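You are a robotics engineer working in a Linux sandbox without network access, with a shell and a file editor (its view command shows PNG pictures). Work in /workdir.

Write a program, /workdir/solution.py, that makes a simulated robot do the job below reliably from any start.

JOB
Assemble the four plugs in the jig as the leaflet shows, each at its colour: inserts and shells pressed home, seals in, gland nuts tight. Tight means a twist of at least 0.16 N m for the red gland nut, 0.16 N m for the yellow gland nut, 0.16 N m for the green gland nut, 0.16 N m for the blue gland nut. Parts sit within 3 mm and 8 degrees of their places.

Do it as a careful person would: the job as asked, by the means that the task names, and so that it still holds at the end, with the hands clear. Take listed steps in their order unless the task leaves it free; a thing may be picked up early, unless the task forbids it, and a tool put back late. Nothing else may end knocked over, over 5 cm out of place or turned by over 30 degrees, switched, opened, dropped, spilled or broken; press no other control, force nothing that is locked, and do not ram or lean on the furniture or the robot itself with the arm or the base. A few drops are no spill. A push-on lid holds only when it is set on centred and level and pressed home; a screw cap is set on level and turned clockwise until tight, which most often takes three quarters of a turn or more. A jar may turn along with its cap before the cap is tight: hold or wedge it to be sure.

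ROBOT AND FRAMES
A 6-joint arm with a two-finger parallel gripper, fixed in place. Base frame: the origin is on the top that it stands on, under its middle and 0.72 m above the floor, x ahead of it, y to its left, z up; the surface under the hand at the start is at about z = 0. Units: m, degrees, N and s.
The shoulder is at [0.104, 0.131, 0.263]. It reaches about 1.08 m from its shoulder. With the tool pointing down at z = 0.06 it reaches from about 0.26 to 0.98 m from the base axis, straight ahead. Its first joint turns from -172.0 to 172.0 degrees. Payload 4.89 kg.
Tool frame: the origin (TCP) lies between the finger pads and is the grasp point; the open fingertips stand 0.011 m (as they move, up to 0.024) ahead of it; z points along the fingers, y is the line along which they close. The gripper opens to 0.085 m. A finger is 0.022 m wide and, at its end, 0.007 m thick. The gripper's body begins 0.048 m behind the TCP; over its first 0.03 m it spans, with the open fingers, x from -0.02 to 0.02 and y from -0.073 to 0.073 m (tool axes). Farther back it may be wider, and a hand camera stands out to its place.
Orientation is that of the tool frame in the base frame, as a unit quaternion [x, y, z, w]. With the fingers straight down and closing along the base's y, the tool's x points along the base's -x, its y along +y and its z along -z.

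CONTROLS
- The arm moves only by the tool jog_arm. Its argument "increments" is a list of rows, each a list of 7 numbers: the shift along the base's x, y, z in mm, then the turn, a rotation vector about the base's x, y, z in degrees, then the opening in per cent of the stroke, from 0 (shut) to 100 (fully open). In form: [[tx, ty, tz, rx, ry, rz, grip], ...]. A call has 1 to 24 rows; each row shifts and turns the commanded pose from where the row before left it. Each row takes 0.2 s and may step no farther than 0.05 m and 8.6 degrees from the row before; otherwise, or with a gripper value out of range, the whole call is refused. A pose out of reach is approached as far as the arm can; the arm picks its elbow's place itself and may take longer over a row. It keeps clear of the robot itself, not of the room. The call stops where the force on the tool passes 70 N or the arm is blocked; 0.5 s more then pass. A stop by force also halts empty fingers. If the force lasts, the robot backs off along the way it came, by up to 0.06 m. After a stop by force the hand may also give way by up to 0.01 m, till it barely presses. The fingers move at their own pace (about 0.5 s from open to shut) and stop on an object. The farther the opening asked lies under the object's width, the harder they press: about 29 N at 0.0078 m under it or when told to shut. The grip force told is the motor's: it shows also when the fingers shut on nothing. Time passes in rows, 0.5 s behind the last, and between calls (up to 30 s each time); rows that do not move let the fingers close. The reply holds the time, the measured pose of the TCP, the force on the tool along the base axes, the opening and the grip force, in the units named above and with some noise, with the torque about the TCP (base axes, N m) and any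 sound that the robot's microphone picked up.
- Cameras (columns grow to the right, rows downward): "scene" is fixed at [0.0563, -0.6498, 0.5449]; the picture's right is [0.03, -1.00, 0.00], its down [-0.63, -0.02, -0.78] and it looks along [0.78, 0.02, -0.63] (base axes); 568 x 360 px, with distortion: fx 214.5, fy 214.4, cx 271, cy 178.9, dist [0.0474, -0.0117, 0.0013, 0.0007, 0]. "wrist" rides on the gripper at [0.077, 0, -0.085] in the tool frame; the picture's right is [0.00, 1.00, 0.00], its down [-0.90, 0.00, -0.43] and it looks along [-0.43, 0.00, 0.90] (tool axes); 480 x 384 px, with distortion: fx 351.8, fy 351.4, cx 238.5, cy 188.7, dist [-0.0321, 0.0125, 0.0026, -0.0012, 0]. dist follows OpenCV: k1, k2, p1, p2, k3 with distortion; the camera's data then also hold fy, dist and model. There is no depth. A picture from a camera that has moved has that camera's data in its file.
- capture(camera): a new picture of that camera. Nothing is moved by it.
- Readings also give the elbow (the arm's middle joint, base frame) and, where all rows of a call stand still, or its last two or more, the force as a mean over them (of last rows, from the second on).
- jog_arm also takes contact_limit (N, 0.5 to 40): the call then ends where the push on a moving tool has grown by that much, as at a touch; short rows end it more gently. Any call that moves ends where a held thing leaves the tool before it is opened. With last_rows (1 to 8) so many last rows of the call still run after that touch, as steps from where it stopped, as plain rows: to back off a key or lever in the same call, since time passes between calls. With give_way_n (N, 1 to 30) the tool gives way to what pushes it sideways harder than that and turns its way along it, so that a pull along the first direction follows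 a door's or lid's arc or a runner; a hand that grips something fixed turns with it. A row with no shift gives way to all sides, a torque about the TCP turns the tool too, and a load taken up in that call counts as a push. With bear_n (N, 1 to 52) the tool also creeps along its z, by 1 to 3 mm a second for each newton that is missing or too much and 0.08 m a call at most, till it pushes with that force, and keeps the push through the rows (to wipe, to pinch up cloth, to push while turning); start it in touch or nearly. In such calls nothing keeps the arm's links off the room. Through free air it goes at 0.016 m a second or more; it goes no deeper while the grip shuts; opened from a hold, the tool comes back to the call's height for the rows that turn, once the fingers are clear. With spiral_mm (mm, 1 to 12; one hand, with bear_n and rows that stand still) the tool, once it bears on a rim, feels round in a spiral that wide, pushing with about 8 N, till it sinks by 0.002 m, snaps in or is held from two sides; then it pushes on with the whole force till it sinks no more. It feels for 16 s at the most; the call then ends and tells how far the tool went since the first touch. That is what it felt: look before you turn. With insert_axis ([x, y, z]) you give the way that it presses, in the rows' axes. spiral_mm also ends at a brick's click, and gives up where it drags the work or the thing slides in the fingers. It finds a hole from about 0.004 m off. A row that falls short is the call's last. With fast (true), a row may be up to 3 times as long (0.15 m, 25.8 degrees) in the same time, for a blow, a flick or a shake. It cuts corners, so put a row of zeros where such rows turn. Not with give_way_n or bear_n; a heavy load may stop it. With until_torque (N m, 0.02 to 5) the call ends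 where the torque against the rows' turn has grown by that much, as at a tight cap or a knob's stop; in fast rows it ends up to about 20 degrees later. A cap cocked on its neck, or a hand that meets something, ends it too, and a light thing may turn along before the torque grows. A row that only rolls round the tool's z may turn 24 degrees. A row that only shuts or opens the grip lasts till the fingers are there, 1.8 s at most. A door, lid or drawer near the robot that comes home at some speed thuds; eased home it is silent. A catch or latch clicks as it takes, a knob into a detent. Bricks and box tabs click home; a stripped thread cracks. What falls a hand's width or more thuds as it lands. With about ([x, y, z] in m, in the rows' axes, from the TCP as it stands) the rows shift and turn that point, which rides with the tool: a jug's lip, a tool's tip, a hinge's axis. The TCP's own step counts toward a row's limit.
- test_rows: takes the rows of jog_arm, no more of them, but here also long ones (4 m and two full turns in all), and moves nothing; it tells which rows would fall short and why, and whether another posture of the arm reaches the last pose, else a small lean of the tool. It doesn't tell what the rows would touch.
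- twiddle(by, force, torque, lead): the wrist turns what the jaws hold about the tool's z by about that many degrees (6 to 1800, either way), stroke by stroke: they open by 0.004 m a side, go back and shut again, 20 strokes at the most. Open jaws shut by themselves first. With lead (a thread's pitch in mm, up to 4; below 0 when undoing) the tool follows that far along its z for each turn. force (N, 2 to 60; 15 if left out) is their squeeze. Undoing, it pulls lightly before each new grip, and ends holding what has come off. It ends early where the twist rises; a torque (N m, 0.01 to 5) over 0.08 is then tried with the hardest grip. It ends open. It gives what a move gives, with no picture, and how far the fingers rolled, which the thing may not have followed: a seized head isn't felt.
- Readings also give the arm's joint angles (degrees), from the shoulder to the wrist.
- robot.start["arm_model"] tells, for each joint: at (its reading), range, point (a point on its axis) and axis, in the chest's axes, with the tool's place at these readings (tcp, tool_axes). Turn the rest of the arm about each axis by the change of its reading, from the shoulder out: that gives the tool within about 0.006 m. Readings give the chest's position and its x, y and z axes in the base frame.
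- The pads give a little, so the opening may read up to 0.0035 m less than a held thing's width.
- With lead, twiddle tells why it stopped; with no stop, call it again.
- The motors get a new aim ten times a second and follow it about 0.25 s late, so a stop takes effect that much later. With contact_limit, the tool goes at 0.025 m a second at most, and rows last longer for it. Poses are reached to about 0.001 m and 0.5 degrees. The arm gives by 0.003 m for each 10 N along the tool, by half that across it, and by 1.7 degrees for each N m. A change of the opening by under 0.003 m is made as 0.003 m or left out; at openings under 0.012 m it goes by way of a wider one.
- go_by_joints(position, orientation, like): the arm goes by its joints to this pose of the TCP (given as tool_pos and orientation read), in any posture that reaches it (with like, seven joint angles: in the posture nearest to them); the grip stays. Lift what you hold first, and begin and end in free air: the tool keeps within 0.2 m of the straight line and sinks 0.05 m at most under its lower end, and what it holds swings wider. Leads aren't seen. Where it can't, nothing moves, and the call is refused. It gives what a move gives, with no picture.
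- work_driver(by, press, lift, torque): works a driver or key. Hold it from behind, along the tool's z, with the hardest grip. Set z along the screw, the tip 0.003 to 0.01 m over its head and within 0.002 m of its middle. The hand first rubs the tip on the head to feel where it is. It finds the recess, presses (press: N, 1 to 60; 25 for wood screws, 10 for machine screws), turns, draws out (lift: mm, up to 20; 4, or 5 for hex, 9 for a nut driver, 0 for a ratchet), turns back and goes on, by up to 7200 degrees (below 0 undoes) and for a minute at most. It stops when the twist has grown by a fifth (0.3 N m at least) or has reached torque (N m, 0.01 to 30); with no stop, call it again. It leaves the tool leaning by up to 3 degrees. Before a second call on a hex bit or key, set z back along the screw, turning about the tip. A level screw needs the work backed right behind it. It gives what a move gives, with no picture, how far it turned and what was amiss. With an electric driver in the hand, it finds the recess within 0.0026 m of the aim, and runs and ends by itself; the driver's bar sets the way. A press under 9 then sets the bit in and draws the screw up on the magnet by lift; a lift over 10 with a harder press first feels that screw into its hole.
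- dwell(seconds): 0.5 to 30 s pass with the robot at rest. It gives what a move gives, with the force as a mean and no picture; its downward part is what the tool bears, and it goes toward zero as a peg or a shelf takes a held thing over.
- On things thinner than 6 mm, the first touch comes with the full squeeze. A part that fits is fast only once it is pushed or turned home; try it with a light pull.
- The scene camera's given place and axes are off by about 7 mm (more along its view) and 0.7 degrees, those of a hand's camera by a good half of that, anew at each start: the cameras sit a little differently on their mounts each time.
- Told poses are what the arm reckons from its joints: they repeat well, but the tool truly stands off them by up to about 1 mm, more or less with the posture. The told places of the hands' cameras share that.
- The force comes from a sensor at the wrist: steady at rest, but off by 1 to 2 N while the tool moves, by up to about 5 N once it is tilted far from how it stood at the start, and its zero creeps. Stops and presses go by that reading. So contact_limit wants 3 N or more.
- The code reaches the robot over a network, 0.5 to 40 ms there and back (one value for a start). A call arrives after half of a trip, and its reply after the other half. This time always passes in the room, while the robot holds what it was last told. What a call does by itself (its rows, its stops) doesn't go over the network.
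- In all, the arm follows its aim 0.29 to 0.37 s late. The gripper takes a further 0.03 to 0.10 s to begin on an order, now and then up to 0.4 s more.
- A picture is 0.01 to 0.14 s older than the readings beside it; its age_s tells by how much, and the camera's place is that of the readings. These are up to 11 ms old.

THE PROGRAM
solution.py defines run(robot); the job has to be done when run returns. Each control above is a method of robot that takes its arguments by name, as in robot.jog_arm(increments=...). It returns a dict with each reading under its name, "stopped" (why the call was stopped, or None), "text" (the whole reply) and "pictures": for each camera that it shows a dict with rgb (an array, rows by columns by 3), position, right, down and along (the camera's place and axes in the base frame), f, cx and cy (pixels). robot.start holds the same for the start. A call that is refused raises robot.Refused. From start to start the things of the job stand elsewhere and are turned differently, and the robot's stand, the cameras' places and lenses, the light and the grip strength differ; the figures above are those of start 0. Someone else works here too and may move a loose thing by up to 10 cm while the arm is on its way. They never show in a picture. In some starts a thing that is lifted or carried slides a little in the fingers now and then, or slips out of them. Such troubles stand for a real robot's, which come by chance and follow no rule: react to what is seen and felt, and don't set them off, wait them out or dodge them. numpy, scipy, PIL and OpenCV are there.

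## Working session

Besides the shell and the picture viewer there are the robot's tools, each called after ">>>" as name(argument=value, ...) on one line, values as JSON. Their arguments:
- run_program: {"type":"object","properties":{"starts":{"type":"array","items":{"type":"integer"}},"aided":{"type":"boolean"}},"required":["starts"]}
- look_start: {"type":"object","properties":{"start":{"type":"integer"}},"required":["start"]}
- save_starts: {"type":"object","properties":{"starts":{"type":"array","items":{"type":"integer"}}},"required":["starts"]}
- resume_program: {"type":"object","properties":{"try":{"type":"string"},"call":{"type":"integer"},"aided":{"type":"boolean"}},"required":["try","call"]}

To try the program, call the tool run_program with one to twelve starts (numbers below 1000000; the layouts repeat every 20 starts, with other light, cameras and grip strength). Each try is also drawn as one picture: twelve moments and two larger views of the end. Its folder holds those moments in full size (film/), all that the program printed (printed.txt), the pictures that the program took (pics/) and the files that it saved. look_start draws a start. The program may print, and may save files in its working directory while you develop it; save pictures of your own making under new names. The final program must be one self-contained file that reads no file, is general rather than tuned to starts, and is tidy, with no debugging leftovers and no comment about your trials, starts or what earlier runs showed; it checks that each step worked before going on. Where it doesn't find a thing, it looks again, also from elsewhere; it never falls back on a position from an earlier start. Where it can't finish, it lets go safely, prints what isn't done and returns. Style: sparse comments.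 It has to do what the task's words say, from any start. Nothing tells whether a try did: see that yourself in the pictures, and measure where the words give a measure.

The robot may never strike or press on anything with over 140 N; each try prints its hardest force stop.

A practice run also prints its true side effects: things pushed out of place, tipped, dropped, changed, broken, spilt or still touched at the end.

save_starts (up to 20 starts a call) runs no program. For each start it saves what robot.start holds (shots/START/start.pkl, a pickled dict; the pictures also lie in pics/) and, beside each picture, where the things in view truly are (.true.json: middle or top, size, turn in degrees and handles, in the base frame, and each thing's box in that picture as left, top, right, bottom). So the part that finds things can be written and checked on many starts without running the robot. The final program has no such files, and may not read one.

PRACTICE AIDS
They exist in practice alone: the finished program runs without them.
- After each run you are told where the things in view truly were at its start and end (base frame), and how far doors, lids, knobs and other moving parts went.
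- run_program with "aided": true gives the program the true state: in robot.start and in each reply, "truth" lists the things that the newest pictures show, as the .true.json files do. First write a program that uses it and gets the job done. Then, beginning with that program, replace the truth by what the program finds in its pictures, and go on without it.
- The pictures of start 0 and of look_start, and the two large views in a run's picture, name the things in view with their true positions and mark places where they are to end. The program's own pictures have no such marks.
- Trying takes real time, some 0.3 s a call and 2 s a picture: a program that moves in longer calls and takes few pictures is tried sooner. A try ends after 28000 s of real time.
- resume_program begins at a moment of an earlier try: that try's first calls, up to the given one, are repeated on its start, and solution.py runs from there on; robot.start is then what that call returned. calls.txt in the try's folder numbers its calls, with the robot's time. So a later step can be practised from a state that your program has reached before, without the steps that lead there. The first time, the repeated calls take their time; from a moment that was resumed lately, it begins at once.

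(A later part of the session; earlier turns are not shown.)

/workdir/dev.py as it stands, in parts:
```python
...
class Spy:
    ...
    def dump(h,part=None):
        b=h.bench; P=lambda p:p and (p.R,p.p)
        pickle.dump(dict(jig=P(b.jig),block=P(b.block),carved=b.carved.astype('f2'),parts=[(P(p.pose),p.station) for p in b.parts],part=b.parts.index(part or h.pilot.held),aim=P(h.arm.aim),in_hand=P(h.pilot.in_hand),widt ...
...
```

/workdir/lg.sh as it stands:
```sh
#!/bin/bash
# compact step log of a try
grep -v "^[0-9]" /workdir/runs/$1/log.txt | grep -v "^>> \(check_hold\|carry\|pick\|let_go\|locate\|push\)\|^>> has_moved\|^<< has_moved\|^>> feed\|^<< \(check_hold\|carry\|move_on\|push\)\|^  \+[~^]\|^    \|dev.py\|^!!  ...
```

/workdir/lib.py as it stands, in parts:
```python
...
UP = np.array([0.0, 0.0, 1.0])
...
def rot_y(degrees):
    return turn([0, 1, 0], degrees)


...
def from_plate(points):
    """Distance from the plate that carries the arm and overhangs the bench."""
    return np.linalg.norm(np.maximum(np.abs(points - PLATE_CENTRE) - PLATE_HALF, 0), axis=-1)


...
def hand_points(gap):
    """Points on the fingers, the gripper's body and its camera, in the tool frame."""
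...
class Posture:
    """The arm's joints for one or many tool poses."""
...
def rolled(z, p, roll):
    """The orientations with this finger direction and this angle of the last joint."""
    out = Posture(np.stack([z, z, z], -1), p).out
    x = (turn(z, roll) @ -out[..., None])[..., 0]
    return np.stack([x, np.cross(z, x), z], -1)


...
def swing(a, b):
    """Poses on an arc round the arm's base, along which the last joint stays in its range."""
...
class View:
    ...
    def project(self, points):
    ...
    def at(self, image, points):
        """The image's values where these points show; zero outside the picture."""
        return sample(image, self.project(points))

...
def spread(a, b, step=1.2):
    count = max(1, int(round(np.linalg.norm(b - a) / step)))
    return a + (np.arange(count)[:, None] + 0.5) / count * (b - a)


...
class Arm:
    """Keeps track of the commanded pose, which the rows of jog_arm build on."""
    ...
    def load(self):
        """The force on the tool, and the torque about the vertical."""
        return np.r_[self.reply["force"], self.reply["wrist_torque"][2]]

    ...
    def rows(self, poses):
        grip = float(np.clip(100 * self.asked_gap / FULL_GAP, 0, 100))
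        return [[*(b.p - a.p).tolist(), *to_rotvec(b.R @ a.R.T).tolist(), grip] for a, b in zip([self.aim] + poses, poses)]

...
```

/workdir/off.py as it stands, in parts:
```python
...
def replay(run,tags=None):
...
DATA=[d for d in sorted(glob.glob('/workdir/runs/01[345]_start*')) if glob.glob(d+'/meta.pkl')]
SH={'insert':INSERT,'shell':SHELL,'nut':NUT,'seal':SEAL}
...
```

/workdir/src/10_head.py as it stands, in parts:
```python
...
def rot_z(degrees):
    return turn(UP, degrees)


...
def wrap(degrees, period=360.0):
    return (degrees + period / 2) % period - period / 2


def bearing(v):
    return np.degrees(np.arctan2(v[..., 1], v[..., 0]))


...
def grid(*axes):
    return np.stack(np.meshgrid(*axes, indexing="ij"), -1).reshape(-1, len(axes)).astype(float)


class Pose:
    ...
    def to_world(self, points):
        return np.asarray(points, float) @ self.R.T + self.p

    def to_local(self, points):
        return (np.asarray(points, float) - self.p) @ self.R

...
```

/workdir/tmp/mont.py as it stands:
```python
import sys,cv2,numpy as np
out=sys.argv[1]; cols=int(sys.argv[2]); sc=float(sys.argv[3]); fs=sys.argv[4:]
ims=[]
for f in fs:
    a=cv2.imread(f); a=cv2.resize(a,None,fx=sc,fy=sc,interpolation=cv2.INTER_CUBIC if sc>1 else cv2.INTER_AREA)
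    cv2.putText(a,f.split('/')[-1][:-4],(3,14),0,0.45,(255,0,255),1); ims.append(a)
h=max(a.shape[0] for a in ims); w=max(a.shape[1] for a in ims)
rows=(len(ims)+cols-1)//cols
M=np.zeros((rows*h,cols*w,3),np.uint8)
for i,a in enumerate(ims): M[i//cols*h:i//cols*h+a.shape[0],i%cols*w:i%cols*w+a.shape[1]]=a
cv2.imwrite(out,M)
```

View /workdir/tmp/m.png

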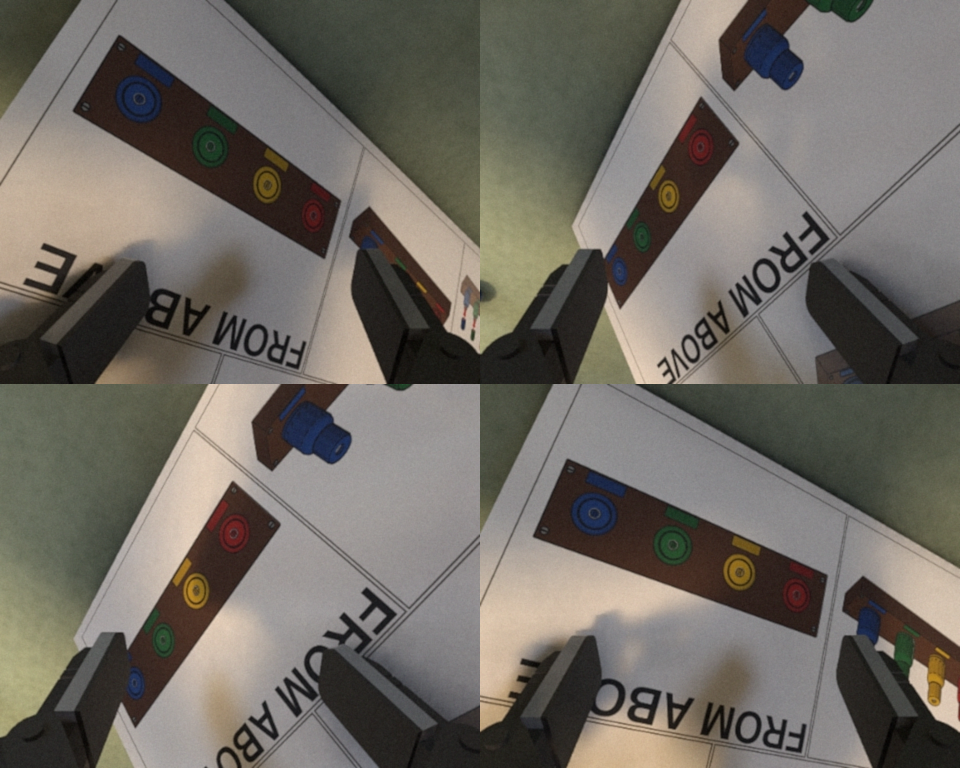

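```bash
cd /workdir; ./lg.sh 018_start8 125 | grep -v "^>> reach\|^== hover\|^>> move_on" | head -64; echo ......; ./lg.sh 018_start1 125 | grep -v "^>> reach\|^== hover\|^>> move_on" | head -42
```

```text
>> take . call 24
== stock red insert <140.7 -248.8 19.9 tilt 145.7 x@-132>
>> install insert red call 60
== located red insert <141.3 -247.4 19.2 tilt 142.3 x@-140> err [0.3 0.6 0.2] true tilt 142
<< reach <144.9 -251.5 35.7 tilt 162.3 x@131>
== in hand [-0.2 -0.3 17.8] lean 159.9 [0.76..] err [ 0.1  0.4 -0.2] true tilt 142
== in hand [-0.4 -0.3 17.1] lean 160.3 [0.79..] err [ 0.4  0.5 -1.1] true tilt 144
>> set_down <99.4 -551.1 18.9 tilt 142.0 x@-120> call 82
== located red insert <99.0 -551.3 18.7 tilt 141.6 x@-123> err [-0.   0.7 -0.3] true tilt 142
<< reach <98.9 -551.2 36.0 tilt 178.4 x@147>
== in hand [-0.1 -0.2 17.7] lean 140.1 [0.66..] err [0.6 0.2 0. ] true tilt 142
== in hand [-0.1 -0.3 17.8] lean 140.4 [0.68..] err [ 0.6  0.7 -0.9] true tilt 142
>> set_down <99.4 -551.1 18.9 tilt 142.0 x@-120> call 111
== located red insert <98.8 -550.1 18.8 tilt 141.7 x@-118> err [-0.2  0.9 -0.2] true tilt 142
<< reach <98.7 -550.0 36.0 tilt 178.3 x@-31>
== in hand [-0.4 -0.2 17.4] lean -140.0 [0.77..] err [-0.3  0.6 -0.2] true tilt 142
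== in hand [-0.5 -0.3 17.4] lean -139.9 [0.8..] err [-0.6  1.7 -0.2] true tilt 142
>> set_down <99.4 -551.1 18.9 tilt 142.0 x@-120> call 140
== located red insert <98.6 -552.6 18.5 tilt 141.7 x@-119> err [-0.4  0.4 -0.5] true tilt 142
<< reach <98.5 -552.5 35.8 tilt 178.3 x@150>
== in hand [ 0.  -0.2 16.4] lean 140.6 [0.69..] err [ 0.2  0.2 -0.1] true tilt 142
== in hand [-0.2 -0.3 16.5] lean 140.8 [0.68..] err [ 0.1  0.5 -0. ] true tilt 142
>> set_down <99.4 -551.1 18.9 tilt 142.0 x@-120> call 169
== located red insert <98.4 -551.0 18.8 tilt 141.2 x@-112> err [-0.6  0.  -0.2] true tilt 142
<< reach <98.4 -551.0 36.1 tilt 178.8 x@-33>
== in hand [-0.9 -0.1 17.1] lean -139.8 [0.77..] err [-0.3  0.8 -0.3] true tilt 140
== in hand [-1.  -0.2 17.2] lean -139.7 [0.77..] err [-0.1  1.2 -0.7] true tilt 140
>> set_down <99.4 -551.1 18.9 tilt 142.0 x@-120> call 195
!! install could not turn the red insert upright
>> recover . call 199
PRINT Trouble: could not turn the red insert upright.
>> install insert red call 201
== located red insert <95.6 -553.3 19.1 tilt 141.7 x@-131> err [-0.4  0.7  0.1] true tilt 142
<< reach <95.5 -553.2 36.4 tilt 178.3 x@138>
== in hand [-0.5 -0.3 17.6] lean 140.2 [0.68..] err [0.3 0.7 0.2] true tilt 142
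== in hand [-0.6 -0.4 17.8] lean 140.4 [0.67..] err [ 0.  -0.1  0.1] true tilt 142
>> set_down <99.4 -551.1 18.9 tilt 142.0 x@-120> call 223
== located red insert <98.0 -551.9 18.9 tilt 141.7 x@-122> err [-0.   0.1 -0.1] true tilt 142
<< reach <97.8 -551.9 36.1 tilt 178.3 x@-33>
== in hand [-1.1 -0.2 17.4] lean -140.0 [0.79..] err [-0.2  1.  -0.7] true tilt 142
== in hand [-1.2 -0.3 17.6] lean -140.0 [0.79..] err [-0.5  1.6 -1. ] true tilt 142
>> set_down <99.4 -551.1 18.9 tilt 142.0 x@-120> call 252
== located red insert <99.4 -551.9 18.8 tilt 141.6 x@-119> err [-0.6  1.1 -0.2] true tilt 142
<< reach <99.4 -551.9 36.0 tilt 178.4 x@150>
== in hand [ 0.8 -0.2 17. ] lean 140.1 [0.68..] err [-0.   0.7 -0.4] true tilt 141
== in hand [ 0.6 -0.3 17.2] lean 140.2 [0.69..] err [-0.3  0.7 -0.7] true tilt 142
>> set_down <99.4 -551.1 18.9 tilt 142.0 x@-120> call 281
== located red insert <99.4 -550.3 18.9 tilt 140.7 x@-113> err [-0.6  0.7 -0.1] true tilt 142
<< reach <99.6 -550.4 36.2 tilt 179.3 x@-29>
== in hand [-1.2 -0.2 17.4] lean -139.8 [0.83] err [ 0.2  1.  -0.1] true tilt 143
== in hand [-1.3 -0.3 17.6] lean -139.7 [0.81] err [-0.6  1.6 -1. ] true tilt 144
>> set_down <99.4 -551.1 18.9 tilt 142.0 x@-120> call 310
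== located red insert <98.6 -552.5 19.3 tilt 141.4 x@-126> err [-0.4  0.5  0.3] true tilt 142
<< reach <98.6 -552.5 36.6 tilt 178.6 x@143>
== in hand [-0.7 -0.2 19.1] lean 141.3 [0.65..] err [ 0.2 -0.3 -1.7] true tilt 142
== in hand [-0.6 -0.3 19. ] lean 141.3 [0.68..] err [ 0.5 -0.  -1. ] true tilt 141
>> set_down <99.4 -551.1 18.9 tilt 142.0 x@-120> call 336
!! install could not turn the red insert upright
>> recover . call 340
PRINT Trouble: could not turn the red insert upright.
>> install insert yellow call 342
== located yellow insert <133.3 -353.2 26.8 tilt 0.3 x@122> err [ 0.3 -0.2 -0.2] true tilt 0 dyaw 1.1
<< reach <133.1 -353.2 53.5 tilt 179.7 x@-133>
== in hand [ 0.5 -0.3 26.5] lean -0.1 [0.81] err [-0.2  1.  -0.3] true tilt 0 dyaw 0.1
......
>> take . call 23
== stock red insert <866.3 -281.5 20.5 tilt 141.7 x@89>
>> install insert red call 145
== located red insert <866.9 -281.7 18.8 tilt 142.7 x@85> err [-0.1 -0.7 -0.2] true tilt 142
<< reach <867.4 -281.7 36.1 tilt 177.3 x@175>
== in hand [-0.7  0.1 16.6] lean -140.2 [0.76..] err [ 0.7 -0.3  0.2] true tilt 142
== in hand [-0.7  0.1 16.8] lean -140.3 [0.76..] err [-0.5  0.2 -0.3] true tilt 142
>> set_down <581.0 -50.8 18.9 tilt 142.0 x@150> call 165
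== located red insert <581.0 -50.3 19.3 tilt 142.6 x@149> err [0.  0.7 0.3] true tilt 142
<< reach <587.5 -39.0 30.0 tilt 127.4 x@-120>
== in hand [-1.   0.1 18. ] lean -89.6 [0.82] err [-0.3  0.4 -0.4] true tilt 142
!! carry the arm was stopped on its way: stopped in row 10: the held thing left the tool; the commanded pose is now the measu
!! install the arm was stopped on its way: stopped in row 10: the held thing left the tool; the commanded pose is now the mea
>> recover . call 186
PRINT Trouble: the arm was stopped on its way: stopped in row 10: the held thing left the tool; the commanded pose is now the
>> install insert red call 188
>> take call 188
== stock red insert <858.7 -8.4 19.4 tilt 141.7 x@159>
== stock seal None
== located red insert <858.8 -8.4 19.1 tilt 141.5 x@160> err [ 0.8 -0.4  0.1] true tilt 142
<< reach <858.8 -8.4 36.4 tilt 178.5 x@70>
== in hand [ 0.3  0.2 17.4] lean 140.2 [0.67..] err [-0.2 -1.1  0.3] true tilt 142
== in hand [ 0.2  0.2 17.4] lean 140.2 [0.69..] err [-0.2 -0.6 -0. ] true tilt 143
>> set_down <581.0 -50.8 18.9 tilt 142.0 x@120> call 466
== located red insert <582.2 -50.8 18.9 tilt 142.2 x@121> err [ 0.2 -0.8 -0.1] true tilt 142
<< reach <593.1 -43.9 29.7 tilt 127.8 x@-148>
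== in hand [-1.7  0.1 17.1] lean -89.4 [0.86] err [-0.3  0.5 -1.3] true tilt 142
== in hand [-1.8  0.1 17.2] lean -89.1 [0.8] err [ 0.4 -1.1 -0. ] true tilt 48
>> set_down <581.0 -50.8 15.5 tilt 48.0 x@-0> call 490
== located red insert <581.0 -50.0 15.5 tilt 48.2 x@-1> err [-0.  -0.   0.5] true tilt 48
<< reach <580.6 -70.0 33.3 tilt 131.8 x@89>
== in hand [-2.   0.2 26.9] lean -0.2 [0.79..] err [1.  0.2 0.1] true tilt 48
== in hand [-1.9  0.2 27. ] lean -0.2 [0.8..] err [ 0.7 -0.3 -0.2] true tilt 1 dyaw 0.3
>> fit <590.9 -210.9 30.4 tilt 0.0 x@-0> call 513
<< feed True
>> install insert yellow call 528
== located yellow insert <855.0 -131.1 22.2 tilt 0.2 x@45> err [-0.  -0.1  0.2] true tilt 0 dyaw -0.1
<< reach <855.0 -131.0 48.9 tilt 179.8 x@165>
== in hand [-0.8  0.2 27.9] lean -0.0 [0.78..] err [-0.2 -0.6 -0.1] true tilt 0 dyaw 0.3
== in hand [-0.8  0.2 28.2] lean -0.1 [0.79..] err [ 0.  -0.2 -0.5] true tilt 0 dyaw 0.9
>> fit <516.9 -210.3 30.4 tilt 0.0 x@-0> call 546
<< feed True
```

```bash
cd /workdir; grep -h -B3 "^[0-9].*held thing left" runs/01[78]_start*/log.txt | grep "^[0-9]" | cut -c1-175; echo; sed -n '/^>> move_on red insert red call 86/,/set_down/p' runs/018_start8/log.txt | cut -c1-260 | grep -v capture | head -30
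```

```text
343 t=383 jog 5 {'contact_limit': 6} [561.6 -43.7  53.5] F [-2.2, 1.6, 1.1] T [-0.13, -0.19, 0.11] gap 27.9 0.6 j6 94.2 stopped in row 5: the held thing left the tool; the com
448 capture check_hold
450 t=520 jog 24  [ 300.1 -500.9  171. ] F [1.0, -0.2, 0.7] T [0.04, 0.12, 0.02] gap 4.5 0.0 j6 22.8 heard: thud / stopped in row 16: the held thing left the tool; the command
606 capture check_hold
608 t=733 jog 24  [ 141.8 -556.7  170.7] F [1.4, -0.3, 0.1] T [0.04, 0.18, 0.06] gap 3.1 0.1 j6 -25.8 heard: thud / stopped in row 18: the held thing left the tool; the comman
585 capture check_hold
587 t=734 jog 24  [ 205.7 -613.9  119. ] F [-1.0, 0.0, 0.3] T [0.02, -0.14, 0.01] gap 3.6 0.1 j6 67.7 heard: thud / stopped in row 18: the held thing left the tool; the comman
184 capture check_hold
186 t=188 jog 24  [586.  -38.2 130.6] F [-0.7, -2.1, 0.5] T [0.23, -0.09, 0.0] gap 28.4 0.0 j6 5.5 heard: thud / stopped in row 10: the held thing left the tool; the commanded
933 capture check_hold
935 t=1086 jog 22  [ 408.9 -369.9  250.3] F [0.8, 0.0, -0.3] T [0.01, 0.08, 0.04] gap 19.6 0.1 j6 132.4 heard: thud / stopped in row 10: the held thing left the tool; the comm
245 t=282 jog 2 {'contact_limit': 10} [ 480.4 -344.2   85.1] F [-0.4, -1.3, -1.9] T [0.12, -0.16, 0.11] gap 28.0 0.0 j6 -44.9 stopped in row 1: the held thing left the tool; t
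266 capture check_hold
268 t=339 jog 18  [ 197.5 -639.    92.8] F [-0.2, -0.4, 0.0] T [0.03, -0.04, 0.02] gap 22.1 0.1 j6 40.4 stopped in row 12: the held thing left the tool; the commanded pose is 

>> move_on red insert red call 86
>> locate red insert call 86
88 t=132 jog 5  [ 102.9 -551.8  114.8] F [0.0, -0.1, -0.5] T [-0.01, -0.02, 0.02] gap 85.2 0.0 j6 -55.4 
89 t=132 go_ 0  [ 102.6 -551.7  114.6] F [0.1, 0.2, -0.4] T [-0.04, 0.0, 0.01] gap 85.2 0.0 j6 -55.4 
92 t=136 jog 14  [  90.6 -563.1  113.9] F [-0.1, 0.4, -0.3] T [-0.08, -0.04, 0.01] gap 85.2 0.0 j6 -162.8 
== located red insert <99.0 -551.3 18.7 tilt 141.6 x@-123> err [-0.   0.7 -0.3] true tilt 142
>> reach red insert . call 93
94 test_rows short: row 6, 7, 8, 9, 10, 11, 12 (row 6: the arm would meet the robot's body; short by 0.002 m and 8.0 degrees; no clear posture reaches the last pose from here; it does with the tool turned by [-2.0, 26.0,
95 test_rows short: row 6, 7, 8, 9, 10, 11, 12 (row 6: the arm would meet the robot's body; short by 0.002 m and 8.0 degrees; no clear posture reaches the last pose from here; it does with the tool turned by [-2.0, 26.0,
96 test_rows short: row 6, 7, 8, 9, 10, 11, 12 (row 6: the arm would meet the robot's body; short by 0.002 m and 8.0 degrees; no clear posture reaches the last pose from here; it does with the tool turned by [-2.0, 26.0,
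97 test_rows short: row 10, 11, 12, 13, 14, 15, 16, 17, 18, 19, 20, 21, 22, 23, 24 (row 10: the arm would meet the robot's body; short by 0.003 m and 19.0 degrees; no clear posture reaches the last pose from here)
98 test_rows short: row 10, 11, 12, 13, 14, 15, 16, 17, 18, 19, 20, 21, 22, 23, 24 (row 10: the arm would meet the robot's body; short by 0.003 m and 19.0 degrees; no clear posture reaches the last pose from here)
99 test_rows short: row 9, 10, 11, 12, 13, 14, 15, 16, 17, 18, 19, 20, 21, 22, 23, 24 (row 9: the arm would meet the robot's body; short by 0.001 m and 4.0 degrees; no clear posture reaches the last pose from here)
101 t=143 jog 13  [  98.8 -550.9   76.3] F [-0.2, -0.5, -0.1] T [0.07, -0.04, 0.02] gap 49.1 0.0 j6 -67.8 
<< reach <98.9 -551.2 36.0 tilt 178.4 x@147>
>> has_moved red insert . call 103
== hover red insert 0.83 err [-0.   0.7 -0.3] true tilt 142
<< has_moved False
>> pick red insert <98.9 -551.2 36.0 tilt 178.4 x@147> call 103
104 t=145 jog 5 {'contact_limit': 6} [  98.7 -550.8   36.2] F [-0.2, -0.3, -0.3] T [0.03, -0.03, 0.02] gap 49.1 0.0 j6 -67.8 
105 t=147 jog 2  [  98.6 -550.8   36.4] F [-0.1, -0.3, -0.1] T [0.03, -0.04, 0.0] gap 36.7 36.5 j6 -67.9 
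106 t=148 jog 4  [  99.1 -551.3   76.7] F [-0.4, 0.1, -0.7] T [-0.03, -0.06, -0.01] gap 36.7 36.0 j6 -67.8 
>> carry . call 106
>> check_hold call 106
== in hand [-0.1 -0.2 17.7] lean 140.1 [0.66, 0.37, 0.4, 0.66, 0.66, 0.59, 0.47, 0.53] err [0.6 0.2 0. ] true tilt 142
<< check_hold 0.61
109 t=152 jog 2  [  98.9 -549.9   91.9] F [0.0, -0.1, -1.1] T [0.0, 0.0, -0.01] gap 36.7 36.0 j6 -71.7 
>> check_hold call 110
== in hand [-0.1 -0.3 17.8] lean 140.4 [0.68, 0.38, 0.38, 0.66, 0.66, 0.54, 0.47, 0.56] err [ 0.6  0.7 -0.9] true tilt 142
<< check_hold 0.24
```

```bash
cd /workdir; cat > tmp/a2.py <<'EOF'
import sys; sys.path.insert(0,'/workdir')
from lib import *
from dev import load
# when did things move, by the truth that came with the pictures
for d in sys.argv[1:]:
    seen={}
    print('==',d)
    with open(f'runs/{d}/shots.pkl','rb') as f:
        import pickle
        while True:
            try: s=pickle.load(f)
            except EOFError: break
            for t in s['truth'] or []:
                if 'seal' in t['name']:
                    c=tuple((np.array(t['centre'])*1000/8).round().astype(int)*8)
                    if c[2]<30:
                        k=(c,round(t['tilt']/45)*45); seen.setdefault(k,[s['n'],0]); seen[k][1]=s['n']
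    for k,v in seen.items(): print([int(x) for x in k[0]],k[1],v)
EOF
python3 tmp/a2.py 018_start1; ./lg.sh 018_start3 125 | grep -B7 "^!! install cannot" | grep -v "^>> reach\|^>> move_on\|^!! \(carry\|install\)"; ./lg.sh 018_start7 125 | grep -B7 "^!! install cannot"| grep -v "^>> reach\|^>> move_on\|^!! \(carry\|install\)"; grep -A1 "^!! check_hold" runs/018_start[37]/log.txt | cut -c1-200; grep -B2 "^!! check_hold" runs/018_start[37]/log.txt | grep capture
```

```text
== 018_start1
[256, -248, 8] 0 [1, 1048]
[504, -360, 8] 0 [5, 75]
[280, -568, 8] 0 [5, 1115]
[192, -504, 8] 0 [11, 1122]
[576, -256, 8] 45 [87, 94]
[576, -256, 8] 90 [109, 1358]
[576, -48, 8] 0 [1064, 1071]
<< reach <372.8 -790.8 35.6 tilt 179.5 x@105>
== hover seal 0.75 err [-0.1 -0.6  0.9] true tilt 0
== in hand [ 0.3 -0.  25.4] lean -0.1 [0.48..] err [ 0.6 -0.8 -0.1] true tilt 1
!! check_hold cannot tell how the seal sits in the fingers
== in hand [ 0.3 -0.  25.4] lean -0.1 [0.44..] err [ 0.7 -0.6 -0. ] true tilt 2
--
== located seal <365.6 -829.1 9.7 tilt 0.7 x@-0> err [-0.4 -0.1  0.7] true tilt 0
<< reach <365.4 -829.4 35.4 tilt 179.3 x@75>
== hover seal 0.8 err [-0.4 -0.1  0.7] true tilt 0
!! check_hold cannot tell how the seal sits in the fingers
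== in hand [ 0.3 -0.  25.2] lean 0.0 [0.44..] err [-0.5 -1.1  0.5] true tilt 1
--
== located seal <156.1 -611.7 9.4 tilt 0.3 x@-0> err [0.1 0.3 0.4] true tilt 0
<< reach <156.2 -611.6 35.2 tilt 179.7 x@30>
== hover seal 0.86 err [0.1 0.3 0.4] true tilt 0
!! check_hold cannot tell how the seal sits in the fingers
== in hand [-0.4 -0.  26.2] lean 0.0 [0.42..] err [-0.  -0.5  0.1] true tilt 2
<< reach <883.2 -509.1 28.4 tilt 149.8 x@135>
== hover yellow shell 0.9 err [ 0.1 -0.  -1.1] true tilt 0
== in hand [-3.2 -0.2 10.5] lean -30.0 [0.8..] err [-0.1 -0.3 -0.7] true tilt 0
!! check_hold cannot tell how the yellow shell sits in the fingers
== in hand [-3.2 -0.2 10.5] lean -30.0 [0.07..] err [-3.9  0.7 57.2] true tilt 1
runs/018_start3/log.txt:!! check_hold cannot tell how the seal sits in the fingers
runs/018_start3/log.txt-== in hand [ 0.3 -0.  25.4] lean -0.1 [0.44, 0.41] err [ 0.7 -0.6 -0. ] true tilt 2
--
runs/018_start3/log.txt:!! check_hold cannot tell how the seal sits in the fingers
runs/018_start3/log.txt-== in hand [ 0.3 -0.  25.2] lean 0.0 [0.44, 0.42] err [-0.5 -1.1  0.5] true tilt 1
--
runs/018_start3/log.txt:!! check_hold cannot tell how the seal sits in the fingers
runs/018_start3/log.txt-== in hand [-0.4 -0.  26.2] lean 0.0 [0.42, 0.38] err [-0.  -0.5  0.1] true tilt 2
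--
runs/018_start7/log.txt:!! check_hold cannot tell how the yellow shell sits in the fingers
runs/018_start7/log.txt-== in hand [-3.2 -0.2 10.5] lean -30.0 [0.07, 0.11, 0.12, 0.1, 0.09, 0.07, 0.06, 0.08] err [-3.9  0.7 57.2] true tilt 1
runs/018_start3/log.txt-422 capture check_hold
runs/018_start3/log.txt-445 capture check_hold
runs/018_start3/log.txt-633 capture check_hold
runs/018_start7/log.txt-244 capture check_hold
```

```bash
cd /workdir; cat > tmp/a3.py <<'EOF'
import sys,pickle,glob; sys.path.insert(0,'/workdir')
import numpy as np
for d in sorted(glob.glob('runs/01[78]_*')):
    seen={}
    with open(f'{d}/shots.pkl','rb') as f:
        while True:
            try: s=pickle.load(f)
            except EOFError: break
            for t in s['truth'] or []:
                if not any(k in t['name'] for k in('seal','insert','shell','nut')):
                    c=np.array(t['centre'])*1000
                    L=seen.setdefault(t['name'],[])
                    if not L or np.linalg.norm(L[-1][1]-c)>6: L.append((s['n'],c,t.get('yaw'),t.get('tilt'),t.get('size')))
    for k,L in seen.items():
        if len(L)>1 or (k=='plug leaflet' and d.endswith(('2','3'))): print(d[5:],k,L[0][4],[(n,c.round().tolist(),y,t) for n,c,y,t,_ in L])
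EOF
python3 tmp/a3.py; sed -n '/^7[0-9] /,/^9[0-9] /p' runs/018_start1/log.txt | grep -v capture | head -12 | cut -c1-170
```

```text
017_start2 plug leaflet [0.42, 0.193, 0.265] [(9, [511.0, -550.0, 133.0], -87.0, 0), (487, [519.0, -555.0, 133.0], -89.0, 0), (1510, [521.0, -564.0, 133.0], -90.0, 0)]
018_start1 slotted block [0.124, 0.124, 0.024] [(5, [745.0, -235.0, 12.0], 180.0, 0), (1226, [776.0, -229.0, 12.0], -165.0, 0)]
018_start1 plug leaflet [0.42, 0.193, 0.265] [(8, [542.0, -499.0, 133.0], -180.0, 0), (87, [713.0, -417.0, 133.0], 158.0, 0), (106, [682.0, -437.0, 133.0], 164.0, 0), (275, [658.0, -456.0, 133.0], 168.0, 0), (304, [645.0, -554.0, 133.0], -180.0, 0), (801, [645.0, -568.0, 142.0], -180.0, 6), (804, [612.0, -545.0, 133.0], -178.0, 0), (808, [611.0, -558.0, 135.0], -180.0, 2), (812, [604.0, -574.0, 145.0], -180.0, 9), (815, [602.0, -554.0, 133.0], 180.0, 0), (823, [615.0, -554.0, 133.0], -180.0, 0), (882, [614.0, -574.0, 145.0], -180.0, 8), (886, [621.0, -574.0, 145.0], -180.0, 9), (889, [622.0, -554.0, 133.0], -180.0, 0), (911, [617.0, -574.0, 145.0], -180.0, 9), (914, [618.0, -554.0, 133.0], -180.0, 0), (925, [604.0, -545.0, 133.0], -178.0, 0), (1118, [488.0, -445.0, 146.0], -139.0, 4), (1234, [608.0, -513.0, 133.0], -171.0, 0)]
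018_start2 plug leaflet [0.42, 0.193, 0.265] [(9, [511.0, -550.0, 133.0], -87.0, 0)]
71 t=46 jog 15  [ 266.5 -177.8  229.9] F [-0.2, -1.1, 0.8] T [0.16, -0.06, -0.04] gap 85.3 0.2 j6 85.0 
74 t=49 jog 9  [308.3  51.2 229.1] F [0.2, -0.4, 0.1] T [0.03, 0.0, 0.0] gap 85.3 0.0 j6 75.5 
77 t=83 jog 18  [ 249.3 -538.7  119.6] F [0.0, 0.2, 0.0] T [-0.03, 0.0, 0.01] gap 85.3 0.1 j6 -43.8 
80 t=86 jog 9  [ 309.5 -442.3  218.1] F [-0.7, -1.1, 0.1] T [0.12, -0.1, 0.01] gap 85.3 0.0 j6 33.3 
83 t=89 jog 11  [ 227.3 -537.6  111.3] F [0.1, 0.6, -0.6] T [-0.07, -0.04, 0.0] gap 85.3 0.0 j6 -66.1 
86 t=94 jog 19  [ 597.  -181.3  138. ] F [0.4, -0.3, 0.9] T [0.04, 0.06, 0.01] gap 85.3 0.1 j6 13.0 
89 t=98 jog 13  [ 623.9 -152.1  130.8] F [-0.9, -1.4, 1.0] T [0.2, -0.16, -0.01] gap 85.3 0.0 j6 116.9 
90 t=98 go_ 0  [ 623.8 -152.2  131.7] F [-0.4, -1.1, 0.4] T [0.13, -0.06, -0.04] gap 85.3 0.1 j6 116.8 
```

```bash
cd /workdir; python3 tmp/mont.py tmp/m.png 3 1.0 runs/018_start3/hold_0422.jpg runs/018_start3/hold_0445.jpg runs/018_start7/hold_0244.jpg; sed -n '/^239 /,/^262 /p' runs/018_start7/log.txt | cut -c1-190
```

```text
239 t=277 jog 5  [ 883.3 -509.4   78.8] F [-0.2, -0.9, -2.6] T [-0.02, -0.14, 0.05] gap 38.1 21.0 j6 5.0 
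>> carry . call 239
>> check_hold call 239
240 capture check_hold
== in hand [-3.2 -0.2 10.5] lean -30.0 [0.8, 0.58, 0.63, 0.59, 0.68, 0.71, 0.61, 0.6] err [-0.1 -0.3 -0.7] true tilt 0
<< check_hold 0.33
242 t=281 jog 12  [ 480.5 -344.3   84. ] F [0.2, -1.3, -1.4] T [0.14, -0.06, 0.1] gap 35.2 2.7 j6 -44.9 
>> check_hold call 243
244 capture check_hold
!! check_hold cannot tell how the yellow shell sits in the fingers
== in hand [-3.2 -0.2 10.5] lean -30.0 [0.07, 0.11, 0.12, 0.1, 0.09, 0.07, 0.06, 0.08] err [-3.9  0.7 57.2] true tilt 1
!! carry cannot tell how the yellow shell sits in the fingers
!! move_on cannot tell how the yellow shell sits in the fingers
!! install cannot tell how the yellow shell sits in the fingers
>> recover . call 244
PRINT Trouble: cannot tell how the yellow shell sits in the fingers.
245 t=282 jog 2 {'contact_limit': 10} [ 480.4 -344.2   85.1] F [-0.4, -1.3, -1.9] T [0.12, -0.16, 0.11] gap 28.0 0.0 j6 -44.9 stopped in row 1: the held thing left the tool; the commanded po
>> put_away call 245
247 t=283 jog 2  [ 480.4 -344.    59.1] F [-0.7, -1.3, -0.6] T [0.11, -0.13, 0.09] gap 28.5 0.1 j6 -44.9 
248 t=284 go_ 0  [ 480.8 -344.9   58.9] F [-0.5, -1.2, -1.1] T [0.12, -0.12, 0.09] gap 28.0 0.0 j6 -44.9 
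249 t=285 jog 4 {'contact_limit': 4} [ 480.7 -344.9   58.2] F [-0.3, -1.6, -1.1] T [0.14, -0.09, 0.11] gap 28.5 0.2 j6 -44.9 stopped in row 1: the force on the tool changed by as much as was
>> let_go 55.00 call 249
250 t=286 jog 2  [ 480.7 -344.9   58.2] F [-0.3, -1.3, -1.5] T [0.14, -0.13, 0.1] gap 49.3 0.0 j6 -45.0 
251 t=287 jog 4  [ 480.2 -344.7  114. ] F [-0.7, -0.7, -2.5] T [0.04, -0.21, 0.04] gap 49.3 0.0 j6 -44.9 
252 t=289 jog 2  [ 480.2 -344.7  114. ] F [-0.5, -0.6, -2.4] T [0.04, -0.19, 0.03] gap 57.3 0.0 j6 -45.0 
253 t=290 jog 2 {'contact_limit': 12} [ 480.4 -344.4  133.3] F [-0.4, -1.0, -2.2] T [0.06, -0.17, 0.08] gap 57.3 0.0 j6 -45.0 
>> install shell yellow call 253
>> move_on yellow shell yellow call 253
>> locate yellow shell call 253
255 t=292 jog 5  [ 492.7 -349.9  154.7] F [-0.7, -0.3, -0.4] T [0.09, -0.08, 0.01] gap 85.1 0.0 j6 -38.6 
256 t=293 go_ 0  [ 492.8 -350.   154.7] F [-0.7, -0.3, -0.3] T [0.08, -0.09, 0.01] gap 85.1 0.1 j6 -38.6 
257 capture locate
259 t=296 jog 14  [ 489.8 -361.1  153.5] F [-0.6, -0.1, 0.3] T [0.04, -0.07, -0.03] gap 85.1 0.0 j6 -147.3 
260 capture locate
== located yellow shell <485.4 -348.7 20.7 tilt 0.6 x@0> err [-0.6  0.3 -1.3] true tilt 0
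>> reach yellow shell . call 260
262 t=298 jog 3  [ 485.2 -348.8   75.9] F [-0.3, -0.1, 0.0] T [0.05, -0.03, 0.01] gap 49.3 0.1 j6 -143.3 
```

View /workdir/tmp/m.png

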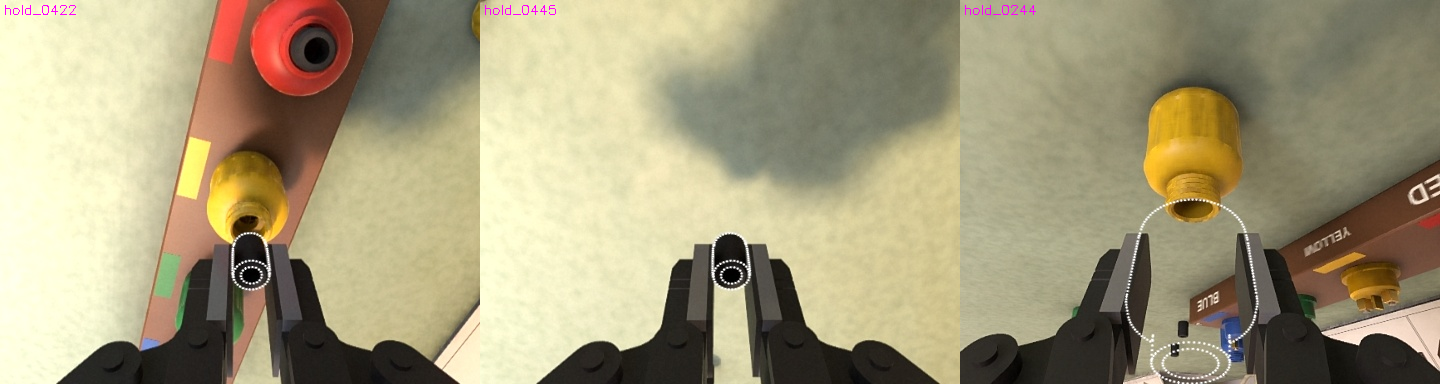

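```bash
cd /workdir; cat off.py; cat > tmp/a4.py <<'EOF'
import sys; sys.path.insert(0,'/workdir')
from off import *
ims=[]
for k,d in enumerate(DATA):
    meta,V=replay(d); jig=Pose(*meta['jig'])
    L=[t for t in meta['T'].values() if t['name']=='plug leaflet']
    if not L: print(d,'none'); continue
    t=L[0]; c=np.array(t['centre'])*1000
    others=sorted({x['name'] for x in meta['T'].values() if not any(w in x['name'] for w in('seal','insert','shell','nut','lead','leaflet','block'))})
    P=Pose(rot_z(t['yaw']),c*[1,1,0])
    parts=np.array([np.array(x['centre'])*1000 for x in meta['T'].values() if x['name'].split()[-1] in SH])
    q=P.to_local(parts); dist=np.linalg.norm(np.maximum(np.abs(q[:,:2])-[210,96.5],0),axis=1)
    print(d[-7:],jig.to_local(c)[:2].round(),round(wrap(t['yaw']-bearing(jig.R[:,0]))),t['size'],'nearest part',dist.min().round(),q[dist.argmin()][:2].round(),others)
    if k in(1,6,9,12):
        box=P.to_world(grid([-210,210],[-96.5,96.5],[0,265]))
        v=max(V[:15],key=lambda v:v.at(v.clear,P.to_world(grid([-210,-100,0,100,210],[-96,-50,0],[0,60,120]))).sum())
        im=np.ascontiguousarray(v.rgb[:,:,::-1].astype(np.uint8))
        for a,b in itertools.combinations(box,2):
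            if np.count_nonzero(np.abs(P.to_local(a)-P.to_local(b))>1)==1:
                for p in v.project(spread(a,b,4)): cv2.circle(im,(int(p[0]),int(p[1])),1,(0,0,255),-1)
        ims.append(im)
cv2.imwrite('tmp/m.png',np.vstack([np.hstack(ims[:2]),np.hstack(ims[2:4])]))
EOF
python3 tmp/a4.py
```

```text
"""Offline helpers: rebuild views from a logged try."""
import sys; sys.path.insert(0,'/workdir')
from lib import *
from dev import *
import glob
class Fake:
    def __init__(s,start): s.start=start
    def capture(s,camera): return s.cur
def replay(run,tags=None):
    meta=pickle.load(open(run+'/meta.pkl','rb')); S=load(run+'/shots.pkl')
    f=Fake(S[0]); arm=Arm(f); arm.told_mount=Pose(*meta['told']); arm.mount=Pose(*meta['mount']); V=[]
    for i,r in enumerate(S):
        if i and tags and not tags(r): continue
        f.cur=r; arm.reply=r; v=arm.picture(); v.tag=r['tag']; v.n=r['n']; v.truth=r['truth']; v.gap=arm.gap
        if i==0: arm.bench_tint=v.bench_tint
        V.append(v)
    return meta,V
DATA=[d for d in sorted(glob.glob('/workdir/runs/01[345]_start*')) if glob.glob(d+'/meta.pkl')]
SH={'insert':INSERT,'shell':SHELL,'nut':NUT,'seal':SEAL}
def shape_of(name): return SH[name.split()[-1]]
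def draw(shape,pose,v,size=56,out=280):
    c=v.project(pose.p); s=v.K[0,0]/np.linalg.norm(pose.p-v.camera.p); k=out/(size*s)
    M=np.array([[k,0,out/2-k*c[0]],[0,k,out/2-k*c[1]]]); im=cv2.warpAffine(np.clip(v.rgb[:,:,::-1]*1.25,0,255).astype(np.uint8),M,(out,out),flags=cv2.INTER_CUBIC)
    P,_=shape.edges(pose.to_local(v.camera.p))
    for q in v.project(pose.to_world(P))@M[:,:2].T+M[:,2]: cv2.circle(im,(int(q[0]*16),int(q[1]*16)),14,(255,255,255),-1,cv2.LINE_AA,4)
    return im
def sheet(ims,cols,path='/workdir/tmp/a.png'):
    ims=list(ims); ims+=[ims[0]*0]*(-len(ims)%cols); cv2.imwrite(path,np.vstack([np.hstack(ims[i:i+cols]) for i in range(0,len(ims),cols)]))
_start0 [  0. 302.] 1 [0.42, 0.193, 0.265] nearest part 40.0 [-195. -137.] ['white tape']
_start1 [-64. 289.] 0 [0.42, 0.193, 0.265] nearest part 42.0 [  37. -139.] []
start11 [ -1. 306.] -5 [0.42, 0.193, 0.265] nearest part 29.0 [ 207. -125.] []
/workdir/runs/014_start12 none
start13 [ 13. 308.] 0 [0.42, 0.193, 0.265] nearest part 60.0 [-213. -156.] ['mug', 'white tape']
/workdir/runs/014_start14 none
/workdir/runs/014_start15 none
start19 [ -8. 297.] -1 [0.42, 0.193, 0.265] nearest part 56.0 [ 104. -152.] ['white tape']
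/workdir/runs/014_start5 none
/workdir/runs/014_start8 none
_start9 [-19. 279.] -1 [0.42, 0.193, 0.265] nearest part 57.0 [267. -63.] ['mug', 'white tape']
start10 [ 11. 298.] 2 [0.42, 0.193, 0.265] nearest part 40.0 [  77. -137.] []
start16 [ 38. 307.] -1 [0.42, 0.193, 0.265] nearest part 56.0 [-262. -117.] ['white tape']
start17 [ 56. 306.] 4 [0.42, 0.193, 0.265] nearest part 75.0 [ 118. -172.] ['white tape']
/workdir/runs/015_start18 none
_start2 [ 30. 301.] 3 [0.42, 0.193, 0.265] nearest part 43.0 [  -1. -139.] ['mug', 'white tape']
/workdir/runs/015_start3 none
_start4 [ 42. 300.] 4 [0.42, 0.193, 0.265] nearest part 72.0 [-261. -147.] []
/workdir/runs/015_start6 none
_start7 [  3. 277.] 0 [0.42, 0.193, 0.265] nearest part 60.0 [-270.  -33.] []Traceback (most recent call last):
  File "/workdir/tmp/a4.py", line 22, in <module>
    cv2.imwrite('tmp/m.png',np.vstack([np.hstack(ims[:2]),np.hstack(ims[2:4])]))
                                                          ~~~~~~~~~^^^^^^^^^^
    return _nx.concatenate(arrs, 1, dtype=dtype, casting=casting)
           ~~~~~~~~~~~~~~~^^^^^^^^^^^^^^^^^^^^^^^^^^^^^^^^^^^^^^^
ValueError: need at least one array to concatenate
```

View /workdir/tmp/m.png

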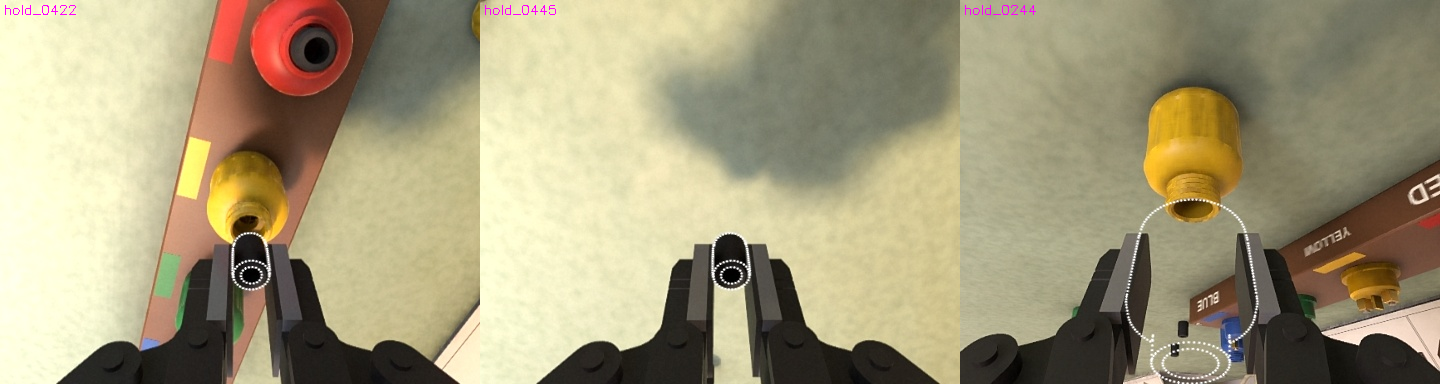

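```bash
cd /workdir; cat > tmp/a4.py <<'EOF'
import sys; sys.path.insert(0,'/workdir')
from off import *
ims=[]
for d in [DATA[i] for i in (0,1,10,15)]:
    meta,V=replay(d); jig=Pose(*meta['jig'])
    t=[t for t in meta['T'].values() if t['name']=='plug leaflet'][0]; c=np.array(t['centre'])*1000
    P=Pose(rot_z(t['yaw']),c*[1,1,0])
    box=P.to_world(grid([-210,210],[-96.5,96.5],[0,265]))
    side=1 if len(ims)%2 else -1
    v=max(V,key=lambda v:v.at(v.clear,P.to_world(grid([200*side,230*side],[-96,-50,0,90],[0,30,60,120]))).sum()+0.01*side*P.to_local(v.camera.p)[0])
    im=np.ascontiguousarray(v.rgb[:,:,::-1].astype(np.uint8))
    segs=[(a,b) for a,b in itertools.combinations(box,2) if np.count_nonzero(np.abs(P.to_local(a)-P.to_local(b))>1)==1]
    segs+=[P.to_world([[x,-96.5,0],[x,38.5,265]]) for x in(-210,210)]
    for a,b in segs:
        for p in v.project(spread(a,b,5)): cv2.circle(im,(int(p[0]),int(p[1])),1,(0,0,255),-1)
    ims.append(im)
cv2.imwrite('tmp/m.png',np.vstack([np.hstack(ims[:2]),np.hstack(ims[2:4])]))
EOF
python3 tmp/a4.py
```

```text
(no output)
```

View /workdir/tmp/m.png

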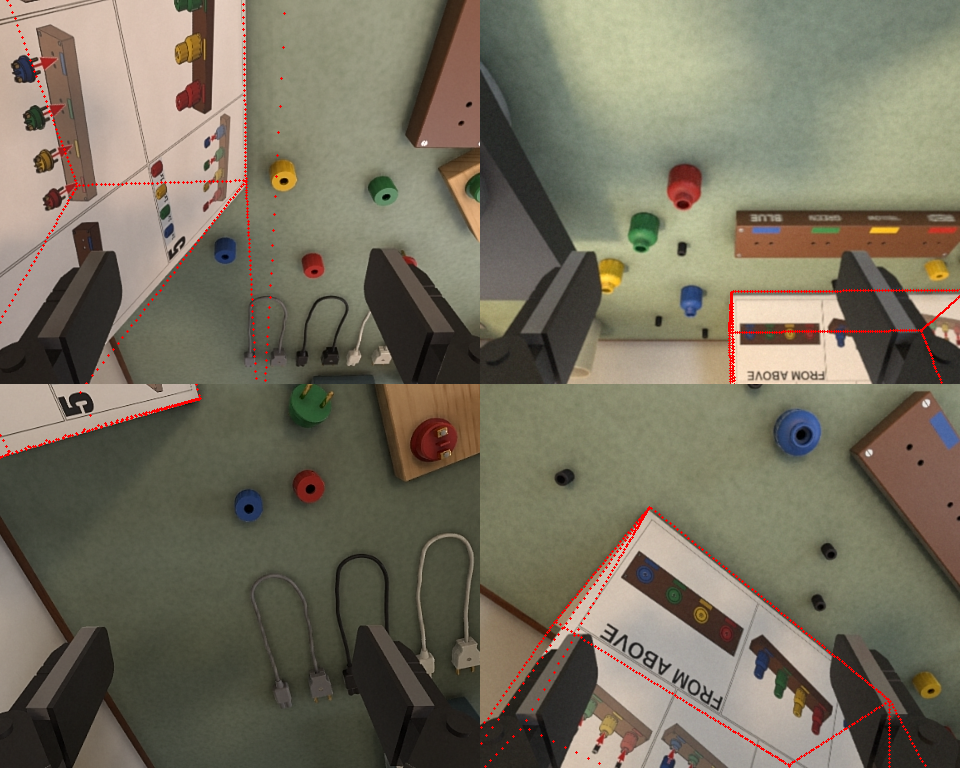

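```bash
cd /workdir; for d in runs/018_*; do echo -n "$d: "; grep -h "test_rows short" $d/log.txt | sed 's/.*(row [0-9]*: \([^;]*\);.*/\1/' | sort | uniq -c | tr '\n' ' '; echo; done; cat > tmp/a5.py <<'EOF'
import sys; sys.path.insert(0,'/workdir')
from off import *
J={d.split('start')[1]:Pose(*pickle.load(open(d+'/meta.pkl','rb'))['jig']) for d in DATA}
out={}
for d in sorted(glob.glob('runs/018_*')):
    jig=J[d.split('start')[1]]; seen={}
    with open(f'{d}/shots.pkl','rb') as f:
        while True:
            try: s=pickle.load(f)
            except EOFError: break
            for t in s['truth'] or []:
                if not any(k in t['name'] for k in('seal','insert','shell','nut','plug leaflet','slotted','lead')): seen.setdefault(t['name'],t)
    for k,t in seen.items(): out.setdefault((k,t['size'][2]),[]).append(jig.to_local(np.array(t['centre'])*1000)[:2].round().astype(int).tolist())
for k,v in out.items():
    if k[1]>0.04: print(k,v)
EOF
python3 tmp/a5.py; cat exp.py | head -40
```

```text
runs/018_start1:     165 the arm would meet the robot's body 
runs/018_start11:      36 the arm would meet the robot's body 
runs/018_start2:       3 joint 6 at its end (1 is at the shoulder)      42 the arm would meet the robot's body 
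runs/018_start3: 
runs/018_start4:      72 the arm would meet the robot's body 
runs/018_start5: 
runs/018_start6: 
runs/018_start7: 
runs/018_start8:     204 the arm would meet the robot's body 
runs/018_start9:      63 the arm would meet the robot's body 
from base import *
np.set_printoptions(precision=1,suppress=True,linewidth=160)
LOG=open('log.txt','w')
def say(*a): print(*a,file=LOG,flush=True)
def tip(w): return (24.3-57.15+np.sqrt(57.15**2-((w-11)/2)**2))/1000
class A2(Arm):
    def __init__(s,robot,grip=100):
        super().__init__(robot); s.cp=s.p.copy(); s.cR=s.R; s.grip=grip; s.log=[]
    def jog(s,rows,**k):
        p0=s.cp.copy()
        r=super().jog(rows,**k)
        for x in rows: s.cp=s.cp+np.array(x[:3])/1000; s.cR=Rot.from_rotvec(x[3:6],degrees=True)*s.cR
        if r['stopped'] or 'bear_n' in k: s.cp=s.p.copy(); s.cR=s.R
        return r
    def move(s,p,R=None,grip=None,step=0.04,**k):
        if grip is not None: s.grip=grip
        R=s.cR if R is None else R
        d=np.array(p)-s.cp; w=(R*s.cR.inv()).as_rotvec(degrees=True)
        n=int(max(1,np.ceil(np.linalg.norm(d)/step),np.ceil(np.linalg.norm(w)/8)))
        rows=[list(d*1000/n)+list(w/n)+[s.grip]]*n
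        for i in range(0,n,24):
            r=s.jog(rows[i:i+24],**k)
            if r['stopped']: break
        return r
    def rel(s,dz,**k): return s.move(s.cp+[0,0,dz/1000],**k)
    def hold(s,n=2,grip=None,**k):
        if grip is not None: s.grip=grip
        return s.jog([[0,0,0,0,0,0,s.grip]]*n,**k)
    def show(s,tag):
        r=s.last; std=('time','tool_pos','orientation','force','wrist_torque','opening','grasp_force','joint angles','elbow','joints allow','chest','mean force')
        ex=[l for l in r['text'].split('\n') if not l.startswith(std)]
        say(tag,s.p*1000,np.round((s.R*Rdown(0).inv()).as_rotvec(degrees=True),1),'F',r['force'],'T',r['wrist_torque'],'op',round(r['opening']*1000,1),r['grasp_force'],'|',' / '.join(ex)[:260])
    def pic(s,tag,names=()):
        r={**s.last,**s.r.capture(camera='wrist')}; r['tag']=tag; s.log.append(r); pickle.dump(s.log,open('log.pkl','wb'))
        cv2.imwrite(f'p{len(s.log):02d}_{tag}.png',r['pictures']['wrist']['rgb'][:,:,::-1])
        for t in r.get('truth',[]):
            if any(n in t['name'] for n in names) and 'box' in t: say('   truth',t['name'],t['centre'],t['yaw'],t['tilt'],t['foot_top_z'])
        return rTraceback (most recent call last):
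  File "/workdir/tmp/a5.py", line 13, in <module>
    for k,t in seen.items(): out.setdefault((k,t['size'][2]),[]).append(jig.to_local(np.array(t['centre'])*1000)[:2].round().astype(int).tolist())
                                               ~^^^^^^^^
KeyError: 'size'
```

```bash
cd /workdir; sed -i "s/t\['size'\]\[2\]/t.get('size',[0,0,1])[2]/" tmp/a5.py; python3 tmp/a5.py; cat > solution.py <<'EOF'
import sys; sys.path.insert(0,'/workdir')
from lib import *
import pickle,time,re
def run(robot):
    arm=Arm(robot); rng=np.random.default_rng(int(abs(robot.start['tool_pos'][0])*1e4)); out=[]; t0=time.time()
    pts=hand_points(50)
    while time.time()-t0<600 and len(out)<2500:
        r=rng.uniform(220,800); b=rng.uniform(-110,30); z=rng.choice([rng.uniform(25,90),rng.uniform(25,260)])
        p=np.array([60,0,z])+r*rot_z(b)[:,0]
        ax=rot_z(rng.uniform(0,360))@rot_y(rng.choice([rng.uniform(0,30),rng.uniform(20,72)]))@-UP
        g=Pose(rolled(ax,p,rng.uniform(-168,168)),p); w=g.to_world(pts)
        if not Posture(g.R,g.p).in_reach or w[:,2].min()<1 or from_plate(w).min()<2: continue
        up=Pose(g.R,np.r_[p[:2],max(z,250)])
        try: way=swing(arm.aim,up)+(swing(up,g) if z<249 else [])
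        except Trouble: continue
        way=[way[i] for i in np.unique(np.linspace(len(way)-1,0,min(len(way),24)).round().astype(int))]
        try: res=robot.test_rows(increments=arm.rows(way))
        except robot.Refused as e: continue
        out.append(([(q.R,q.p) for q in way],str(res.get('would fall short',''))))
    pickle.dump(out,open('tests.pkl','wb')); print(len(out),sum(bool(o[1]) for o in out))
    pickle.dump(robot.start['arm_model'],open('model.pkl','wb'))
EOF
```

```text
('mug', 0.095) [[458, 312], [460, 310], [460, 311], [462, 308], [461, 308], [461, 309]]
('brown mailer left lid wing', 1) [[760, -21], [761, -23], [760, -29]]
('brown mailer left inner wall', 1) [[670, -204], [671, -202], [671, -202]]
('brown mailer left wall top', 1) [[705, -202]]
('brown mailer left back ear', 1) [[750, -115]]
```

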